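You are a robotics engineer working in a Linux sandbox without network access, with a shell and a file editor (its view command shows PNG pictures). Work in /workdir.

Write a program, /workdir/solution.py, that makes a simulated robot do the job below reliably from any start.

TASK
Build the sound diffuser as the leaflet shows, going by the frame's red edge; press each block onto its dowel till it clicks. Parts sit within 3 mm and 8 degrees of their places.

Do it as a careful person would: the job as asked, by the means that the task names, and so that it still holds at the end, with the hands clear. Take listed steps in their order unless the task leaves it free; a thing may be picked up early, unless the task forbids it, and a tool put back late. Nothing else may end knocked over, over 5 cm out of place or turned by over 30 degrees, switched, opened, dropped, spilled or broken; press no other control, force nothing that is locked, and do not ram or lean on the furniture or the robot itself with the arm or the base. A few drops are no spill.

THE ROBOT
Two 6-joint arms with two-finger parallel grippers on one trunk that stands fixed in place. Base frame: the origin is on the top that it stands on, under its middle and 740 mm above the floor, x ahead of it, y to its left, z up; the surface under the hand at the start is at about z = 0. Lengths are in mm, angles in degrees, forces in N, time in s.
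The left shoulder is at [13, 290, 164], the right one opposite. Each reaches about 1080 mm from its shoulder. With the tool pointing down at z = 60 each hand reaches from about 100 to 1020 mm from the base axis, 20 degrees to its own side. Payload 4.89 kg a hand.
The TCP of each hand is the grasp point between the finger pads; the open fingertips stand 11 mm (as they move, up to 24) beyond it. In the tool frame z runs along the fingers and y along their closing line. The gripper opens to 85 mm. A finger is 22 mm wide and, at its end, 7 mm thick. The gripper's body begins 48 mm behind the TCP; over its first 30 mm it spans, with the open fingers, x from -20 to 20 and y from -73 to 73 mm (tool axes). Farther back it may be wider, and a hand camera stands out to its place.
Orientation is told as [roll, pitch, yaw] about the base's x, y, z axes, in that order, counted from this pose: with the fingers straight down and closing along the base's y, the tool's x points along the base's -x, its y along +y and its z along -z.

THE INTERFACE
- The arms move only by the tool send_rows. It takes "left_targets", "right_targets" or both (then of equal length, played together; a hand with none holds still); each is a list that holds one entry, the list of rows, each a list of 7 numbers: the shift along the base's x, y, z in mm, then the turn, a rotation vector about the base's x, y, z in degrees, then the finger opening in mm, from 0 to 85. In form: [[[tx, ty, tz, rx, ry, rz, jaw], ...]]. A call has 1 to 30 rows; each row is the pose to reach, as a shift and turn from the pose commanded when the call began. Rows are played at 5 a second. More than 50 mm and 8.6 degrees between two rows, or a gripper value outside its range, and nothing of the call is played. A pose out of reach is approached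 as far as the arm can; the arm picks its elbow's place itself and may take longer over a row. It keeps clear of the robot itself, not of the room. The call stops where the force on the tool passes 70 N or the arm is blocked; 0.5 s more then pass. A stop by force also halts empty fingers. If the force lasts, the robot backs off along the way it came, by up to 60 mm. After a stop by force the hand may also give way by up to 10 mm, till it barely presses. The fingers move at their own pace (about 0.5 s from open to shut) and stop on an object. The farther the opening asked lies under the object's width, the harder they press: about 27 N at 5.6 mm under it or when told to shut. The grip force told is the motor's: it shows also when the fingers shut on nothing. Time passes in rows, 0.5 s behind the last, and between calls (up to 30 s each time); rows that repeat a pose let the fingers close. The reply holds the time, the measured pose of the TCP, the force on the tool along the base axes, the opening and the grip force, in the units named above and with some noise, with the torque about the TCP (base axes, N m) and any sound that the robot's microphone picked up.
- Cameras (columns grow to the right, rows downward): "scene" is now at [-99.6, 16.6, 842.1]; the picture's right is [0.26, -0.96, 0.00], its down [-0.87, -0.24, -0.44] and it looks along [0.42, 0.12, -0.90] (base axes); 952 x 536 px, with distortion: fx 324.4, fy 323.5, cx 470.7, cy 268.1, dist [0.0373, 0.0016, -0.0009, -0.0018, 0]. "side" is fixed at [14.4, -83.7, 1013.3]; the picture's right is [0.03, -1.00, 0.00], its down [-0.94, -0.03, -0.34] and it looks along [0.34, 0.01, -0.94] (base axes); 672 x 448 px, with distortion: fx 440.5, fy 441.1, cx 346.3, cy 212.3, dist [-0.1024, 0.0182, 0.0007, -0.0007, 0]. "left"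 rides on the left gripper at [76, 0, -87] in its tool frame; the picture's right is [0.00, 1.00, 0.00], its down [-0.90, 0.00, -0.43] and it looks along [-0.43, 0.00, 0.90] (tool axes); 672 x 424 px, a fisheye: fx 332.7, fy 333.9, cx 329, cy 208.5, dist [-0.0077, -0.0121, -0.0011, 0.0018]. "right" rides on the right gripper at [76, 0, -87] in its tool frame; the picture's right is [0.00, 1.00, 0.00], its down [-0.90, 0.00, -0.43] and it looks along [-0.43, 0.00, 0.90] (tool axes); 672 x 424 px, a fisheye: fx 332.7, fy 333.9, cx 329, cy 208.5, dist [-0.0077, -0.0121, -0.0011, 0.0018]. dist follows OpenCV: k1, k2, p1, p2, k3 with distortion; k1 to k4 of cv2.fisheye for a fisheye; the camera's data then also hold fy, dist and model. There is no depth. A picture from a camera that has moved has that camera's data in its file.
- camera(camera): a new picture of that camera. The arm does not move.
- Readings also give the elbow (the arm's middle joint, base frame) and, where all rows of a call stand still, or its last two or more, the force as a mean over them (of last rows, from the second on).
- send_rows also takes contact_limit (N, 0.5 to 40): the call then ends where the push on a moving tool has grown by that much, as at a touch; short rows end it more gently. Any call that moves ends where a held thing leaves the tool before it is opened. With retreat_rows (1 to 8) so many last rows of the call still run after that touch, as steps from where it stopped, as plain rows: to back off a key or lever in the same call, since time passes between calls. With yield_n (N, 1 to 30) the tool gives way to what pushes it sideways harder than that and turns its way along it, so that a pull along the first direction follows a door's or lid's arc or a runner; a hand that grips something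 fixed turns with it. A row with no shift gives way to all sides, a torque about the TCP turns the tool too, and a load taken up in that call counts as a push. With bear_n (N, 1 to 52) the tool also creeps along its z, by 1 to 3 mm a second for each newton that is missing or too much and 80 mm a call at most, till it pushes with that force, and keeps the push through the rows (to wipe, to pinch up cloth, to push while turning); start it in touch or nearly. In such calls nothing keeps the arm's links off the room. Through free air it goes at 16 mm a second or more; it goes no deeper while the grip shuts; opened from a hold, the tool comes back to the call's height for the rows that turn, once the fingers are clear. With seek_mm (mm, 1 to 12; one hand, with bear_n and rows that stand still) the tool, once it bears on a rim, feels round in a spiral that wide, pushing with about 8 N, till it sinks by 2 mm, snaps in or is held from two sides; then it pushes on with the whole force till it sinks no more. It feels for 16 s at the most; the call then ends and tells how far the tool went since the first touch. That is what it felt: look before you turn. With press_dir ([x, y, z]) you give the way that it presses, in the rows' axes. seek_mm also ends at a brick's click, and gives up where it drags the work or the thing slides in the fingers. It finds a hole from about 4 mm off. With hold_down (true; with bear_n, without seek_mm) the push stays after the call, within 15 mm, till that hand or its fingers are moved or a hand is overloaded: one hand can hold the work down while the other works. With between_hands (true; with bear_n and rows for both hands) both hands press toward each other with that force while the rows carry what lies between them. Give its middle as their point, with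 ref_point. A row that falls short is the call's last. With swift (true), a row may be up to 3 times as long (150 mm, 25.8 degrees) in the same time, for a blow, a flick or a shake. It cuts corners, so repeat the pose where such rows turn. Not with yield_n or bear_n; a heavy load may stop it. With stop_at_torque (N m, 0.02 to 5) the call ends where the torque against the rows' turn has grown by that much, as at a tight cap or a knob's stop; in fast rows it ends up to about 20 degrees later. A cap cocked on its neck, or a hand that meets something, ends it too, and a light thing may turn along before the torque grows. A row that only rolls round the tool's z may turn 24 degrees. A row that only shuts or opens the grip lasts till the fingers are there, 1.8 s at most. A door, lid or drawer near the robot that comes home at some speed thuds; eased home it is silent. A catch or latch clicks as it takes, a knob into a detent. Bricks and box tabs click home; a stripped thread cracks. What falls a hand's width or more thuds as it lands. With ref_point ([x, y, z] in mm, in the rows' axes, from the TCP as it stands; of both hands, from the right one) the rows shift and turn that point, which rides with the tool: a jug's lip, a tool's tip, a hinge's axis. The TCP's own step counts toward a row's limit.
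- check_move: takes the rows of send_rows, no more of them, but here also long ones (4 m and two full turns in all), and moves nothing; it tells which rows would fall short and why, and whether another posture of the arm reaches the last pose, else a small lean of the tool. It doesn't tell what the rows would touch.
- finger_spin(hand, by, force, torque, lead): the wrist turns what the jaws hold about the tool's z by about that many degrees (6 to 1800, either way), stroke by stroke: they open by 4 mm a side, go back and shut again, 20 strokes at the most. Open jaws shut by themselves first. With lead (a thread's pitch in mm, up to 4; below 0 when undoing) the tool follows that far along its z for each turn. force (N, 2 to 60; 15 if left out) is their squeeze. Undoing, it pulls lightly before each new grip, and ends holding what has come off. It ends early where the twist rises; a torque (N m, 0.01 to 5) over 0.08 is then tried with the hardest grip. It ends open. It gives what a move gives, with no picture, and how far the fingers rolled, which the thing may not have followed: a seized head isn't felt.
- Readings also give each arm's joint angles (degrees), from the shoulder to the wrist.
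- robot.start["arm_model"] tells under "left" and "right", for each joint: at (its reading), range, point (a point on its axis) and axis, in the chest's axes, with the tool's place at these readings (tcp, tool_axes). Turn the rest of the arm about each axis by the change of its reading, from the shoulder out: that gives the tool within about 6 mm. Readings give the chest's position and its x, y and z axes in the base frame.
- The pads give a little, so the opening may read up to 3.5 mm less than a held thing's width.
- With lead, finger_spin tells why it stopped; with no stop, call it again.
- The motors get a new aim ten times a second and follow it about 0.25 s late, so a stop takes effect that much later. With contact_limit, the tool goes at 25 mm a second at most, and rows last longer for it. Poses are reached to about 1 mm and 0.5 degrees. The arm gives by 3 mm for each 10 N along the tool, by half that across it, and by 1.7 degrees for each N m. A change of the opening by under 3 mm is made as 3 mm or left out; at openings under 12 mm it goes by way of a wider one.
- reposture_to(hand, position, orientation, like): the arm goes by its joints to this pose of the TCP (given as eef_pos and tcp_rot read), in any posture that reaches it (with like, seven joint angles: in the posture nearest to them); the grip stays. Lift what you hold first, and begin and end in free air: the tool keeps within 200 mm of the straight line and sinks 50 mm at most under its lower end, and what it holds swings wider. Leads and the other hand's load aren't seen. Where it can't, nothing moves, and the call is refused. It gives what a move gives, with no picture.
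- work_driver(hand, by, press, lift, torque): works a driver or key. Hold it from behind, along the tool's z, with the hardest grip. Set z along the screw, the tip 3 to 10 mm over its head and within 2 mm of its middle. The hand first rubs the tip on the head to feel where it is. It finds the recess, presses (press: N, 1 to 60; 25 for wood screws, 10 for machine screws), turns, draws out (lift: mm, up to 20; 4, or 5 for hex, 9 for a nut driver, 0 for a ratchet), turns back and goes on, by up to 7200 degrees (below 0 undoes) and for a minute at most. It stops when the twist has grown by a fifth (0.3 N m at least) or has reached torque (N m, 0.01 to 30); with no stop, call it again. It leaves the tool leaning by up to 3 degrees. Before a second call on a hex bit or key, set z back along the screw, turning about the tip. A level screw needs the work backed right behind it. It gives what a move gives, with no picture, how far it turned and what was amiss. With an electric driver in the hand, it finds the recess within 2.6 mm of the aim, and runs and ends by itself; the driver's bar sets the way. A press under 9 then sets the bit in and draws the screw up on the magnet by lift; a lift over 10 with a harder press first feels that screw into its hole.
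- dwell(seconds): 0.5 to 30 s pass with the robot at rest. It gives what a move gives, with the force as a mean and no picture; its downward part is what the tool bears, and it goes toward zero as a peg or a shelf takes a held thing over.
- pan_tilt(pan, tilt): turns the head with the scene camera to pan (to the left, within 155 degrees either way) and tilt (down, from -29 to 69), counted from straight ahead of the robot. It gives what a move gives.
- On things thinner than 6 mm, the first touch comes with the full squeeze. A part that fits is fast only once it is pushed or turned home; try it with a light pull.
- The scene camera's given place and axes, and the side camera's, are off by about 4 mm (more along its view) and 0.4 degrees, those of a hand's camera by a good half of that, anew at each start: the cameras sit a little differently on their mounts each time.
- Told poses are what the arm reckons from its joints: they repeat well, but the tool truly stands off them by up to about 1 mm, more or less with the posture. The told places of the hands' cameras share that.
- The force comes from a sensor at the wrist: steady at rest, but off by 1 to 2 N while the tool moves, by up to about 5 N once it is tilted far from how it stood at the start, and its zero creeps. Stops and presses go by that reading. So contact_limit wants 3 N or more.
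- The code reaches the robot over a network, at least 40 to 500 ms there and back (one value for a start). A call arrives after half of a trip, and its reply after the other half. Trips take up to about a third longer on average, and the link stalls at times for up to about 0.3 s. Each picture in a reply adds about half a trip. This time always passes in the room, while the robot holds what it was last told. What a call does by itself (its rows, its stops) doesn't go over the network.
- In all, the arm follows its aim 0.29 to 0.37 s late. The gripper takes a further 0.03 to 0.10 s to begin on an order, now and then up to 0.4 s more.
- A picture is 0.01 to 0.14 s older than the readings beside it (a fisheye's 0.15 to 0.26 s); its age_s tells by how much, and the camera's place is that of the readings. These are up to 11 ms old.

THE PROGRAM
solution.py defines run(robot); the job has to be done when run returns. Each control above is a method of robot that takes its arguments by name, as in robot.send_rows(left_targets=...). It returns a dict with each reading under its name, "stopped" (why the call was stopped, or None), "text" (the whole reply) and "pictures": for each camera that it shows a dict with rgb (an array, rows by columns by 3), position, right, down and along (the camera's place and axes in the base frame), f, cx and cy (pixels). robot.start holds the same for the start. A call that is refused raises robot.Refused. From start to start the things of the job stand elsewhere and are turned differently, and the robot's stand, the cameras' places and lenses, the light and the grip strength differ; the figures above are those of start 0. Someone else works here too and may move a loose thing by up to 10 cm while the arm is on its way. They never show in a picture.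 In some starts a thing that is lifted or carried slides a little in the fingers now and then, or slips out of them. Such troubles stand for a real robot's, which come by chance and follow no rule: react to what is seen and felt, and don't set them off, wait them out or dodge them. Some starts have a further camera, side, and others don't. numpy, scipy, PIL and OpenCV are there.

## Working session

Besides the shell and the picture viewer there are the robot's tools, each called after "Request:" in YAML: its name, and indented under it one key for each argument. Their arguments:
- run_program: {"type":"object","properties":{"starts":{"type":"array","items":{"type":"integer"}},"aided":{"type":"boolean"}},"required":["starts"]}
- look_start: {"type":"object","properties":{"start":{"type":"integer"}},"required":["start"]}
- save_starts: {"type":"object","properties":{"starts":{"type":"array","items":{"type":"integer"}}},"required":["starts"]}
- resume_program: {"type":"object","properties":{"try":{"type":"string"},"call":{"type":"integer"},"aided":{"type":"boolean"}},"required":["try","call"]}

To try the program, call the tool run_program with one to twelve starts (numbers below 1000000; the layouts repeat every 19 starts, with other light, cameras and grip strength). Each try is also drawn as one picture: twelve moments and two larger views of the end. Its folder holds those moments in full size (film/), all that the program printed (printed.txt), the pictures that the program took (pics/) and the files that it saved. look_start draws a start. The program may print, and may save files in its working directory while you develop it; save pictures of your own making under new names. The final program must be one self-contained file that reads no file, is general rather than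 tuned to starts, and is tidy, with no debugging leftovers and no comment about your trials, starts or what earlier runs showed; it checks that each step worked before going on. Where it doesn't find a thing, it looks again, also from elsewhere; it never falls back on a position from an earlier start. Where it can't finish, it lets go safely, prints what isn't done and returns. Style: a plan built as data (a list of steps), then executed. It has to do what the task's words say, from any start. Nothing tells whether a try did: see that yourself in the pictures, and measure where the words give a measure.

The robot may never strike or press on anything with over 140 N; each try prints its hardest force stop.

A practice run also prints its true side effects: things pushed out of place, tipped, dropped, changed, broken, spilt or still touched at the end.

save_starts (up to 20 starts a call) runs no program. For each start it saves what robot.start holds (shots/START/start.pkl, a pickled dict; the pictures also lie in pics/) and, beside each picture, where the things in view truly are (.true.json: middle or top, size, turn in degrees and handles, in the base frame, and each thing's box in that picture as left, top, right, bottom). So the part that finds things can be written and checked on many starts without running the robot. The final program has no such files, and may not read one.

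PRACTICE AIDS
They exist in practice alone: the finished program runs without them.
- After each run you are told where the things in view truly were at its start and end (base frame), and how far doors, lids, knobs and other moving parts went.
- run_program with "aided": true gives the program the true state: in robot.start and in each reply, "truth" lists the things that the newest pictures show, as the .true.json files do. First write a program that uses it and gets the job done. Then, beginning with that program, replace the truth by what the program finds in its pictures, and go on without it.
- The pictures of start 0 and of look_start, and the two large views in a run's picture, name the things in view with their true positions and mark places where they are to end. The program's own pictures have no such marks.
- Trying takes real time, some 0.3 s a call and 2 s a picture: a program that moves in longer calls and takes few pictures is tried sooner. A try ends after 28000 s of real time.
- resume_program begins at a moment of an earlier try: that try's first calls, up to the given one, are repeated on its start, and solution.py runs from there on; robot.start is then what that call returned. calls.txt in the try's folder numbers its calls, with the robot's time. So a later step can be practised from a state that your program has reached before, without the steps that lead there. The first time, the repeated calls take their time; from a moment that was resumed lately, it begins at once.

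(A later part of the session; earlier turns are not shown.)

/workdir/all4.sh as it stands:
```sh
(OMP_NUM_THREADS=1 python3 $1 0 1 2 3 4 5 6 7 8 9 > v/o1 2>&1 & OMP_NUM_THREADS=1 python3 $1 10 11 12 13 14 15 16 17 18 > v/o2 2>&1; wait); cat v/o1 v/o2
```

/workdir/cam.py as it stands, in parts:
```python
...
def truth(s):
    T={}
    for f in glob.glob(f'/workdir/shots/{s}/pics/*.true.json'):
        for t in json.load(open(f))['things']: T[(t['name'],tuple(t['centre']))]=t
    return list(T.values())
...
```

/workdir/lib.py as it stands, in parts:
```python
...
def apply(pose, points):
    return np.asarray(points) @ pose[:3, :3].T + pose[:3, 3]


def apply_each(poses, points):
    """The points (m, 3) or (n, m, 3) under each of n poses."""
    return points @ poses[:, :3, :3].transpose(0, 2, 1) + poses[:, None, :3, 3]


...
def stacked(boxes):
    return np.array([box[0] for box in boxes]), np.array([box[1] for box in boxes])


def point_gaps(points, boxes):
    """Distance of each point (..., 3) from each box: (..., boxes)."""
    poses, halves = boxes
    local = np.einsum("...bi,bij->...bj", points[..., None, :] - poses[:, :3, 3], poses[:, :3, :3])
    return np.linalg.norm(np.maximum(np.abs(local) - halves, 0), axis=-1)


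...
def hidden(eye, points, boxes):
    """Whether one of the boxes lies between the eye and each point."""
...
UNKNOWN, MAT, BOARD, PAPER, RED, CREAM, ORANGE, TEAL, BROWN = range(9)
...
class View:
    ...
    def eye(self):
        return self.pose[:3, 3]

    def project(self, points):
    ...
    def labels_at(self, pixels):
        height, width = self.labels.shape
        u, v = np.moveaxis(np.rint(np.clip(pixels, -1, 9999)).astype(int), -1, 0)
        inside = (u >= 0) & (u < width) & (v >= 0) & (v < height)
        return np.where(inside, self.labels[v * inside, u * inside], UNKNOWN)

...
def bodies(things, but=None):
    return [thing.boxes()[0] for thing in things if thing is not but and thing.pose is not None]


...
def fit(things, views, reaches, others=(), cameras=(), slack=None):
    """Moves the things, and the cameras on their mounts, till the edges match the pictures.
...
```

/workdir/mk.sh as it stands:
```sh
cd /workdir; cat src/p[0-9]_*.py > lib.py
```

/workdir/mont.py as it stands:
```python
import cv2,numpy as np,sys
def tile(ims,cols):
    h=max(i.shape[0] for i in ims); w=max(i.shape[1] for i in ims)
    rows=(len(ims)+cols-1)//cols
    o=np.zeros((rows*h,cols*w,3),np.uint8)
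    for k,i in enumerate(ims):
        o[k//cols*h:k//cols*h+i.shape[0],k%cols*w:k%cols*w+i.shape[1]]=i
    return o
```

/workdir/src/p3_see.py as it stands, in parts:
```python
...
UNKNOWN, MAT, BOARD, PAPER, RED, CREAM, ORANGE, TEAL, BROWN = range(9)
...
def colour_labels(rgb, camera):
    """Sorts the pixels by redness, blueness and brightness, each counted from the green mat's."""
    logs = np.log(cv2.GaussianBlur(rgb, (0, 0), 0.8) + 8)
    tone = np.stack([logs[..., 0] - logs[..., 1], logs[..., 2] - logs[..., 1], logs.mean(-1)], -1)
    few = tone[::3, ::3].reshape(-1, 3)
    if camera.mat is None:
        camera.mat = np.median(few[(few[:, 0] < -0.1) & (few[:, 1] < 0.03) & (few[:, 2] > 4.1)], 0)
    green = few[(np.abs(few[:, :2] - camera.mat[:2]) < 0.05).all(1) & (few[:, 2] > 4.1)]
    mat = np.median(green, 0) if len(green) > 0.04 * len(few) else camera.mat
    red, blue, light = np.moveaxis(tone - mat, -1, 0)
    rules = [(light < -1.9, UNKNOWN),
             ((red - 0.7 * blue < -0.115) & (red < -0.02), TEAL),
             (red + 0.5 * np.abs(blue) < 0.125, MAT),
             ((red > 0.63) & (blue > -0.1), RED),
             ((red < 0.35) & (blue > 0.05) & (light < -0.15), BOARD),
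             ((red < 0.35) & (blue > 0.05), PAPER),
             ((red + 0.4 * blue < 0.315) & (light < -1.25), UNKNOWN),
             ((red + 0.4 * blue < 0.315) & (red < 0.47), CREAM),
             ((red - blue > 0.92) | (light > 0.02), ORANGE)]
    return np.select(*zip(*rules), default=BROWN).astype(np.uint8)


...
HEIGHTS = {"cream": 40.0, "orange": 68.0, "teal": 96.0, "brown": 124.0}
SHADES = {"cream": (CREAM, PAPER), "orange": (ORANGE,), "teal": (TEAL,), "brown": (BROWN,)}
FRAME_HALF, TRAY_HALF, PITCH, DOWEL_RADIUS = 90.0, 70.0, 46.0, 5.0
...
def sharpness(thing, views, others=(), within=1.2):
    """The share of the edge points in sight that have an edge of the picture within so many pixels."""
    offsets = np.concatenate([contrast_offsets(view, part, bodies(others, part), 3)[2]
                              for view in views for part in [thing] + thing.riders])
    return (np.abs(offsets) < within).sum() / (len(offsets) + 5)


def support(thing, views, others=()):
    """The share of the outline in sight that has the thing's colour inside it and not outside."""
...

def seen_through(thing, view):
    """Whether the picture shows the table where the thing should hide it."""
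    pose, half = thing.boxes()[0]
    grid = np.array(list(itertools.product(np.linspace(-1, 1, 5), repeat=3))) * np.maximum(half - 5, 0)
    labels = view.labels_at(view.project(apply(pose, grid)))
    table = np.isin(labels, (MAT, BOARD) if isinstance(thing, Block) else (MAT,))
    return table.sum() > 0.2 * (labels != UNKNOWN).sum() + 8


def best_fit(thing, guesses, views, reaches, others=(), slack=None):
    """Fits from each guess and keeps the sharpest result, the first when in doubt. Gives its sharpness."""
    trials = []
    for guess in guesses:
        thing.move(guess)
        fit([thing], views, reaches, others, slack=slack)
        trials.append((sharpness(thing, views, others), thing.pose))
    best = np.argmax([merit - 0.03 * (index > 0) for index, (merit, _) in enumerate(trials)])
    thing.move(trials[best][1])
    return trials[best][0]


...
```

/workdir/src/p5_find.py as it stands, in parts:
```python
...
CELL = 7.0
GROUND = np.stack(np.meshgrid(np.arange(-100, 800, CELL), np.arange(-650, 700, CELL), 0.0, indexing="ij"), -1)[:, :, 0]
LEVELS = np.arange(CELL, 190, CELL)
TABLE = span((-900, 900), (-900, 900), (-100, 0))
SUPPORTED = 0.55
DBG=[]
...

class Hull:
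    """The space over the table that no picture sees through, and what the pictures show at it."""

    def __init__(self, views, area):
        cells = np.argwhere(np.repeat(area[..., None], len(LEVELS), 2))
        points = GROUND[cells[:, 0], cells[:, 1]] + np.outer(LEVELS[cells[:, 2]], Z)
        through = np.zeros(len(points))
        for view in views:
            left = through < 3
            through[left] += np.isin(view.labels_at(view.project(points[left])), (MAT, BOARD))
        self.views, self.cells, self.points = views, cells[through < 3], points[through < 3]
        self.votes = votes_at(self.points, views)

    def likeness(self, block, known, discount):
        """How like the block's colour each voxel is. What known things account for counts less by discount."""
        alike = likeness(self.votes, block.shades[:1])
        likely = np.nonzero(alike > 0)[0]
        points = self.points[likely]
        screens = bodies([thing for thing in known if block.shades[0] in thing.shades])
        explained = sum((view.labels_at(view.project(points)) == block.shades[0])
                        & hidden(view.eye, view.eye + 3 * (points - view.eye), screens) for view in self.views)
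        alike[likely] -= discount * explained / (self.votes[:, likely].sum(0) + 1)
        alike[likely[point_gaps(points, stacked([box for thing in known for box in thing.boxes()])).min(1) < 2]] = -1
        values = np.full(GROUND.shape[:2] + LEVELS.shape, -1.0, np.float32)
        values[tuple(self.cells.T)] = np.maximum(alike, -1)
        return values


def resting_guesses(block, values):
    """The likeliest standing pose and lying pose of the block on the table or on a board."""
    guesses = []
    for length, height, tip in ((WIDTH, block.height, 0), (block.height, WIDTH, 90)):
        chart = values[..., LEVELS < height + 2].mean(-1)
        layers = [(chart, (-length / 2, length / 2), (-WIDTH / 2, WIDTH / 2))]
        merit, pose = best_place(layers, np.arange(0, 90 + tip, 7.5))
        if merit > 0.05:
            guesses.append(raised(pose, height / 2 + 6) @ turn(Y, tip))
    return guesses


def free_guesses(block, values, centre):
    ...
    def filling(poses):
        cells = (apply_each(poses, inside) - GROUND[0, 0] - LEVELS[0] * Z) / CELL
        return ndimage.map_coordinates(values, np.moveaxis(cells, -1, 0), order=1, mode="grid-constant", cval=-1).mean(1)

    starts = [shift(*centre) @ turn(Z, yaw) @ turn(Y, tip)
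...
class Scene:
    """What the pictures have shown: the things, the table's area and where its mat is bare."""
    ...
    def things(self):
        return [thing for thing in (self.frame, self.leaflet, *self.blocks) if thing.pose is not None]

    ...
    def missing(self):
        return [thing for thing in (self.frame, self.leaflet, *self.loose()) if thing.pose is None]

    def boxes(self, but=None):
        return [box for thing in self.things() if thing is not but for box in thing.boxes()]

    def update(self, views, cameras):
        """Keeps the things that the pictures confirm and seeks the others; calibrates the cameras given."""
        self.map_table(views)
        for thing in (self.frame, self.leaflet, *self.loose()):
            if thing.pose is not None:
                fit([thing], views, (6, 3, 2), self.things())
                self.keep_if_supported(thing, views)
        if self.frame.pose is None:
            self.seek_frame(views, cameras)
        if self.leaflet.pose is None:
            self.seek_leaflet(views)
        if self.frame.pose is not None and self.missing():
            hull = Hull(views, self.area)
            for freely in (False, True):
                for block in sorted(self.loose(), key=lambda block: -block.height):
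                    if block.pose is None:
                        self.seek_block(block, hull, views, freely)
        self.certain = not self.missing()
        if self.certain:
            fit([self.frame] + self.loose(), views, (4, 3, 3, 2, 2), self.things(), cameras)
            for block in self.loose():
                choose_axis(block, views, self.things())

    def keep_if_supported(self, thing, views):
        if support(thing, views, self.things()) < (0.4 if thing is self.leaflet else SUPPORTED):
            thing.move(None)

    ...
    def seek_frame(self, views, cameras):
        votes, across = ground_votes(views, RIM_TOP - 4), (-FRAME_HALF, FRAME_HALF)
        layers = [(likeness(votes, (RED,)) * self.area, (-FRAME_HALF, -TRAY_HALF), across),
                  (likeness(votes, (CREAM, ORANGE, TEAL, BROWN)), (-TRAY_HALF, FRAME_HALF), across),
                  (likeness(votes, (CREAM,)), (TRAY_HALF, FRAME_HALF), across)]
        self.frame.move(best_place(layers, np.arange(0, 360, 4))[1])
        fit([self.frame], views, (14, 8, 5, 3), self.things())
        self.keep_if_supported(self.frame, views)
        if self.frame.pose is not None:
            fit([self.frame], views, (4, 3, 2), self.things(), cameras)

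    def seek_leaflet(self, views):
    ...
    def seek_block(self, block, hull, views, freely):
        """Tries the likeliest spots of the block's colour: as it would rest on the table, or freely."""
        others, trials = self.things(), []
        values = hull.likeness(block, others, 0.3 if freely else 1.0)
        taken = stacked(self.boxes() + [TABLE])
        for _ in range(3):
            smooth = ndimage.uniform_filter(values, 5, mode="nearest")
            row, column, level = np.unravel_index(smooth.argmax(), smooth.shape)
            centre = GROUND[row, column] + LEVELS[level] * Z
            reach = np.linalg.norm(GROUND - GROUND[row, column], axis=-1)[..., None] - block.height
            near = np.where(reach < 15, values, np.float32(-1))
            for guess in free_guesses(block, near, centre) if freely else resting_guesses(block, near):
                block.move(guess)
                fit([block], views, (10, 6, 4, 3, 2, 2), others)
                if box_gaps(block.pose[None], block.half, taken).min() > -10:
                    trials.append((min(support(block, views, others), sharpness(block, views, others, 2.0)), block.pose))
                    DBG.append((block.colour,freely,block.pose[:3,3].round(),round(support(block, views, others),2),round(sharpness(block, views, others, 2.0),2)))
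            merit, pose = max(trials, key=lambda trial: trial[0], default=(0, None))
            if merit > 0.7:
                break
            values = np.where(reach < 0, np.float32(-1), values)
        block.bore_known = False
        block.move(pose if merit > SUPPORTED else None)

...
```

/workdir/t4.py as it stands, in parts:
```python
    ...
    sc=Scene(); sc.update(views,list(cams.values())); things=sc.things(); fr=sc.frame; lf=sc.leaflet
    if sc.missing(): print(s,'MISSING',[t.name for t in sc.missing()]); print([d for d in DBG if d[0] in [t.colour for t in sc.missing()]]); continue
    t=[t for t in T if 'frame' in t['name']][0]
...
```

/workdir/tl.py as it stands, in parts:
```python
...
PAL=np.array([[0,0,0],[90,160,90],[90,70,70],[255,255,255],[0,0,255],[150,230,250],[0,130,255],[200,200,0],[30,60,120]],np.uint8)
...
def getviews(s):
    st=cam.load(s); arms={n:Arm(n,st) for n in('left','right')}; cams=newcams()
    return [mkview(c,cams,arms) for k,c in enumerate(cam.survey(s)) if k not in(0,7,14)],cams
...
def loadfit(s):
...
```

```bash
cd /workdir && python3 - <<'E'
s=open('src/p5_find.py').read()
a=s.index('class Hull'); b=s.index('def resting_guesses')
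s=s[:a]+'''def cells_of(points):
    """Row, column and level of each point in the grid of voxels, as fractions."""
    return np.moveaxis((points - GROUND[0, 0] - LEVELS[0] * Z) / CELL, -1, 0)


class Hull:
    """The space over the table that no picture sees through, and what each picture shows at it."""

    def __init__(self, views, area, leaflet):
        cells = np.argwhere(np.repeat(area[..., None], len(LEVELS), 2))
        points = GROUND[cells[:, 0], cells[:, 1]] + np.outer(LEVELS[cells[:, 2]], Z)
        through = np.zeros(len(points))
        for view in views:
            left = through < 3
            through[left] += np.isin(view.labels_at(view.project(points[left])), (MAT, BOARD))
        self.views, self.cells, self.points = views, cells[through < 3], points[through < 3]
        self.labels = np.array([view.labels_at(view.project(self.points)) for view in views])
        self.looks = (self.labels != UNKNOWN).sum(0) + 1
        for view, labels in zip(views, self.labels):
            solid = np.nonzero(labels > BOARD)[0]
            behind = self.behind(view, self.points[solid])
            on_table = ndimage.map_coordinates(area, cells_of(behind)[:2], order=0)
            labels[solid[~on_table | hidden(view.eye, behind, bodies([leaflet]))]] = UNKNOWN

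    @staticmethod
    def behind(view, points):
        """Where the lines of sight to the points meet the table's plane."""
        return view.eye + (points - view.eye) * view.eye[2] / np.maximum(view.eye[2] - points[:, 2:], 1)

    def likeness(self, block, known, discount):
        """How like the block's colour each voxel is. What known things account for counts less by discount."""
        votes = (self.labels == block.shades[0]).astype(np.float32)
        screens = bodies([thing for thing in known if block.shades[0] in thing.shades])
        for view, vote in zip(self.views, votes):
            vote[vote > 0] -= discount * hidden(view.eye, self.behind(view, self.points[vote > 0]), screens)
        alike = (votes.sum(0) - 2 * np.isin(self.labels, (MAT, BOARD)).sum(0)) / self.looks
        likely = np.nonzero(alike > 0)[0]
        taken = stacked([box for thing in known for box in thing.boxes()])
        alike[likely[point_gaps(self.points[likely], taken).min(1) < 2]] = -1
        values = np.full(GROUND.shape[:2] + LEVELS.shape, -1.0, np.float32)
        values[tuple(self.cells.T)] = np.maximum(alike, -1)
        return values


'''+s[b:]
s=s.replace('''        cells = (apply_each(poses, inside) - GROUND[0, 0] - LEVELS[0] * Z) / CELL
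        return ndimage.map_coordinates(values, np.moveaxis(cells, -1, 0), order=1, mode="grid-constant", cval=-1).mean(1)
''','''        cells = cells_of(apply_each(poses, inside))
        return ndimage.map_coordinates(values, cells, order=1, mode="grid-constant", cval=-1).mean(1)
''')
s=s.replace("Hull(views, self.area)","Hull(views, self.area, self.leaflet)")
s=s.replace('''        fit([self.frame], views, (14, 8, 5, 3), self.things())
        self.keep_if_supported(self.frame, views)
        if self.frame.pose is not None:
            fit([self.frame], views, (4, 3, 2), self.things(), cameras)
''','''        fit([self.frame], views, (14, 8, 5), self.things())
        fit([self.frame], views, (6, 4, 3, 2), self.things(), cameras)
        self.keep_if_supported(self.frame, views)
        if self.frame.pose is None:
            for camera in cameras:
                camera.mount = np.eye(4)
''')
s=s.replace("for _ in range(3):\n            smooth","for _ in range(2 if freely else 4):\n            smooth")
s=s.replace("SUPPORTED = 0.55","SUPPORTED = 0.62")
open('src/p5_find.py','w').write(s)
s=open('t4.py').read()
s=s.replace("print([d for d in DBG if d[0] in [t.colour for t in sc.missing()]]); continue","print(); continue")
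open('t4.py','w').write(s)
E
sh mk.sh; sh all4.sh t4.py | paste - - | cut -c1-200
```

```text
0 fr [-0.36  0.28  0.01] 0.97 0.85 leaf 0.85 4.4 spots 96 thru []	   err 1.4 z 0.1 sup 0.72 shp 0.94 false 0.42 cream [1.0, 1.0]
1 fr [0.3  0.01 0.  ] 0.92 0.9 leaf 0.84 4.2 spots 105 thru []	   err 1.5 z -0.3 sup 0.8 shp 0.92 false 0.5 cream [0.97, 1.0]
2 fr [ 0.78  0.2  -0.  ] 0.92 0.85 leaf 0.85 4.1 spots 98 thru []	   err 1.4 z -0.3 sup 0.83 shp 0.94 false 0.48 cream [0.97, 0.97]
3 fr [-0.36  0.1   0.01] 0.93 0.9 leaf 0.83 4.2 spots 92 thru []	   err 2.0 z -0.0 sup 0.79 shp 0.94 false 0.39 cream [1.0, 1.0]
4 fr [ 0.68 -0.55 -0.01] 0.94 0.86 leaf 0.85 4.2 spots 90 thru []	   err 1.5 z -0.1 sup 0.85 shp 0.95 false 0.5 cream [1.0, 1.0]
5 fr [ 0.45 -0.31 -0.01] 0.85 0.79 leaf 0.73 4.1 spots 82 thru []	   err 2.2 z -0.2 sup 0.84 shp 0.93 false 0.34 cream [1.0, 1.0]
6 fr [-0.24 -0.15 -0.01] 0.98 0.88 leaf 0.87 4.0 spots 72 thru []	   err 1.4 z 0.2 sup 0.89 shp 0.95 false 0.55 cream [1.0, 1.0]
7 fr [-0.74 -0.24 -0.  ] 0.93 0.77 leaf 0.85 5.3 spots 80 thru []	   err 2.0 z 0.2 sup 0.65 shp 0.94 false 0.47 cream [0.95, 1.0]
8 fr [0.48 0.45 0.04] 0.97 0.88 leaf 0.87 4.1 spots 85 thru []	   err 1.1 z 0.1 sup 0.85 shp 0.93 false 0.6 cream [0.97, 1.0]
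9 fr [ 0.43  0.68 -0.01] 0.97 0.89 leaf 0.83 4.1 spots 98 thru []	   err 2.2 z -0.5 sup 0.68 shp 0.95 false 0.52 cream [1.0, 0.98]
10 fr [0.51 0.33 0.02] 0.86 0.9 leaf 0.83 4.3 spots 95 thru []	   err 1.3 z -0.0 sup 0.83 shp 0.94 false 0.43 cream [0.96, 1.0]
11 fr [1.33 0.85 0.01] 0.91 0.85 leaf 0.58 5.2 spots 106 thru []	   err 2.9 z -0.2 sup 0.75 shp 0.9 false 0.47 cream [0.96, 1.0]
12 fr [-1.02  0.39  0.01] 0.96 0.84 leaf 0.87 4.2 spots 109 thru []	   err 2.5 z 0.3 sup 0.88 shp 0.91 false 0.38 cream [0.98, 1.0]
13 fr [-0.04  1.12  0.02] 0.9 0.72 leaf 0.87 4.0 spots 79 thru []	   err 2.3 z 0.0 sup 0.8 shp 0.91 false 0.43 cream [1.0, 0.98]
14 fr [0.44 0.54 0.02] 0.96 0.86 leaf 0.87 4.2 spots 83 thru []	   err 2.1 z 0.1 sup 0.82 shp 0.93 false 0.39 cream [1.0, 1.0]
15 fr [ 0.64 -0.35  0.  ] 0.95 0.88 leaf 0.88 4.2 spots 81 thru []	   err 1.3 z 0.1 sup 0.81 shp 0.92 false 0.42 cream [1.0, 1.0]
16 fr [-0.27  0.85  0.  ] 0.95 0.78 leaf 0.88 4.2 spots 83 thru []	   err 1.5 z -0.0 sup 0.81 shp 0.91 false 0.5 cream [1.0, 1.0]
17 fr [-0.47 -0.97 -0.01] 0.92 0.81 leaf 0.83 4.0 spots 84 thru [('teal block', 2)]	   err 1.9 z 0.0 sup 0.79 shp 0.91 false 0.56 cream [0.97, 1.0]
18 fr [ 0.7  -0.94  0.01] 0.95 0.87 leaf 0.85 4.2 spots 95 thru []	   err 2.0 z 0.3 sup 0.62 shp 0.92 false 0.39 cream [1.0, 0.97]
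```

```bash
cd /workdir && cat > t8.py <<'E'
from tl import *
import sys
ims=[]
res=[]
for s in range(19):
    views,cams,things=loadfit(s)
    for b in things[2:]:
        for k,v in enumerate(views):
            g=np.array(list(itertools.product(np.linspace(-1,1,5),repeat=3)))*(b.half-5)
            P=apply(b.pose,g); u=v.project(P); l=v.labels_at(u); ok=(l!=UNKNOWN)&~hidden(v.eye,P,bodies(things,b))
            if ok.sum()<60: continue
            f=np.isin(l[ok],b.shades).mean()
            if f<.75:
                c=u[ok].mean(0); x,y=int(np.clip(c[0]-50,0,572)),int(np.clip(c[1]-50,0,324))
                im=np.vstack([v.rgb[y:y+100,x:x+100,::-1].astype(np.uint8),PAL[v.labels[y:y+100,x:x+100]]]); cv2.putText(im,f'{s} {k} {b.colour[:2]} {f:.2f}',(0,10),0,.4,(255,255,255))
                res.append((f,im))
res.sort(key=lambda r:r[0]); print(len(res))
cv2.imwrite('v/a.png',tile([r[1] for r in res[:72]],18))
E
python3 t8.py
```

```text
25
```

View /workdir/v/a.png

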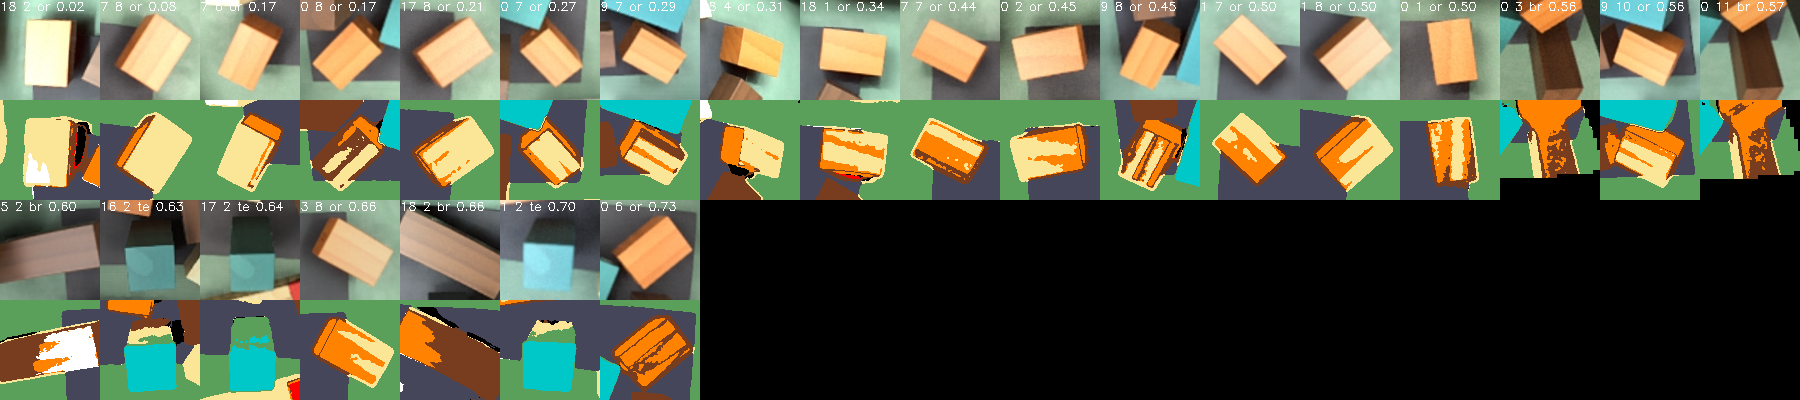

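```bash
cd /workdir && python3 - <<'E'
s=open('src/p3_see.py').read()
s=s.replace('''             (red + 0.5 * np.abs(blue) < 0.125, MAT),
''','''             ((red + 0.5 * np.abs(blue) < 0.125) & (light < -1.1), UNKNOWN),
             (red + 0.5 * np.abs(blue) < 0.125, MAT),
''')
s=s.replace('"orange": (ORANGE,), "teal": (TEAL,), "brown": (BROWN,)}','"orange": (ORANGE, CREAM), "teal": (TEAL,), "brown": (BROWN, ORANGE)}')
a=s.index('def seen_through'); b=s.index('def best_fit')
s=s[:a]+'''def credence(thing, views, others):
    """How well the pictures bear out the thing's pose, by colour and by edges, from 0 to 1."""
    return (support(thing, views, others) + sharpness(thing, views, others, 2.0)) / 2


def has_moved(thing, view, others):
    """Whether the picture shows the table where the thing should hide it, and lacks its edges."""
    pose, half = thing.boxes()[0]
    grid = np.array(list(itertools.product(np.linspace(-1, 1, 5), repeat=3))) * np.maximum(half - 5, 0)
    labels = view.labels_at(view.project(apply(pose, grid)))
    table = np.isin(labels, (MAT, BOARD) if isinstance(thing, Block) else (MAT,))
    return table.sum() > 0.2 * (labels != UNKNOWN).sum() + 10 and sharpness(thing, [view], others, 2.0) < 0.55


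'''+s[b:]
open('src/p3_see.py','w').write(s)
s=open('src/p5_find.py').read()
s=s.replace("trials.append((min(support(block, views, others), sharpness(block, views, others, 2.0)), block.pose))","trials.append((credence(block, views, others), block.pose))")
s=s.replace("                    DBG.append((block.colour,freely,block.pose[:3,3].round(),round(support(block, views, others),2),round(sharpness(block, views, others, 2.0),2)))\n","")
s=s.replace("SUPPORTED = 0.62\nDBG=[]\n","CREDIBLE = 0.68\n").replace("SUPPORTED else","CREDIBLE else").replace("if merit > 0.7:","if merit > 0.78:")
s=s.replace("keep_if_supported","keep_if_credible").replace("if support(thing, views, self.things()) < (0.4 if thing is self.leaflet else SUPPORTED):","if credence(thing, views, self.things()) < (0.45 if thing is self.leaflet else CREDIBLE):")
open('src/p5_find.py','w').write(s)
E
cat > t4.py <<'E'
from tl import *
import sys,time,pickle
for s in map(int,sys.argv[1:]):
    views,cams=getviews(s); T=cam.truth(s)
    t0=time.time()
    sc=Scene(); sc.update(views,list(cams.values())); things=sc.things(); fr=sc.frame; lf=sc.leaflet
    if sc.missing(): print(s,'MISSING',[t.name for t in sc.missing()]); continue
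    E=np.array([min(np.linalg.norm(b.pose[:3,3]-t['centre']) for t in T if t['name'].startswith(b.colour)) for b in sc.blocks])
    print(s,'fr %.2f leaf %.2f blocks %.2f err %.1f t %.0f'%(credence(fr,views,things),credence(lf,views,things),min(credence(b,views,things) for b in sc.blocks),E.max(),time.time()-t0),[(t.name,k) for t in things for k,v in enumerate(views) if has_moved(t,v,things)],end=' | ')
    pickle.dump(([(t.name,t.pose) for t in things],{n:c.mount for n,c in cams.items()}),open(f'v/fit{s}.pkl','wb'))
    pickle.dump(sc,open(f'v/scene{s}.pkl','wb'))
E
sh mk.sh; sh all4.sh t4.py
```

```text
0 fr 0.97 leaf 0.91 blocks 0.85 err 1.4 t 5 [] | 1 fr 0.95 leaf 0.91 blocks 0.91 err 1.5 t 5 [] | 2 fr 0.92 leaf 0.89 blocks 0.88 err 1.4 t 5 [] | 3 fr 0.95 leaf 0.89 blocks 0.92 err 2.0 t 5 [] | 4 fr 0.94 leaf 0.88 blocks 0.92 err 1.5 t 5 [] | 5 fr 0.89 leaf 0.83 blocks 0.85 err 2.2 t 4 [] | 6 fr 0.97 leaf 0.92 blocks 0.92 err 1.4 t 4 [] | 7 fr 0.91 leaf 0.88 blocks 0.88 err 2.1 t 4 [] | 8 fr 0.98 leaf 0.92 blocks 0.88 err 1.1 t 5 [] | 9 fr 0.96 leaf 0.87 blocks 0.87 err 2.2 t 4 [] | 10 fr 0.91 leaf 0.89 blocks 0.89 err 1.3 t 5 [] | 11 fr 0.93 leaf 0.76 blocks 0.82 err 2.9 t 6 [] | 12 fr 0.95 leaf 0.90 blocks 0.89 err 2.5 t 4 [] | 13 fr 0.90 leaf 0.88 blocks 0.88 err 2.3 t 4 [] | 14 fr 0.97 leaf 0.92 blocks 0.87 err 2.1 t 5 [] | 15 fr 0.97 leaf 0.92 blocks 0.87 err 1.3 t 5 [] | 16 fr 0.94 leaf 0.90 blocks 0.89 err 1.5 t 4 [] | 17 fr 0.92 leaf 0.89 blocks 0.89 err 1.9 t 4 [] | 18 fr 0.96 leaf 0.91 blocks 0.89 err 2.0 t 4 [] | 
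```

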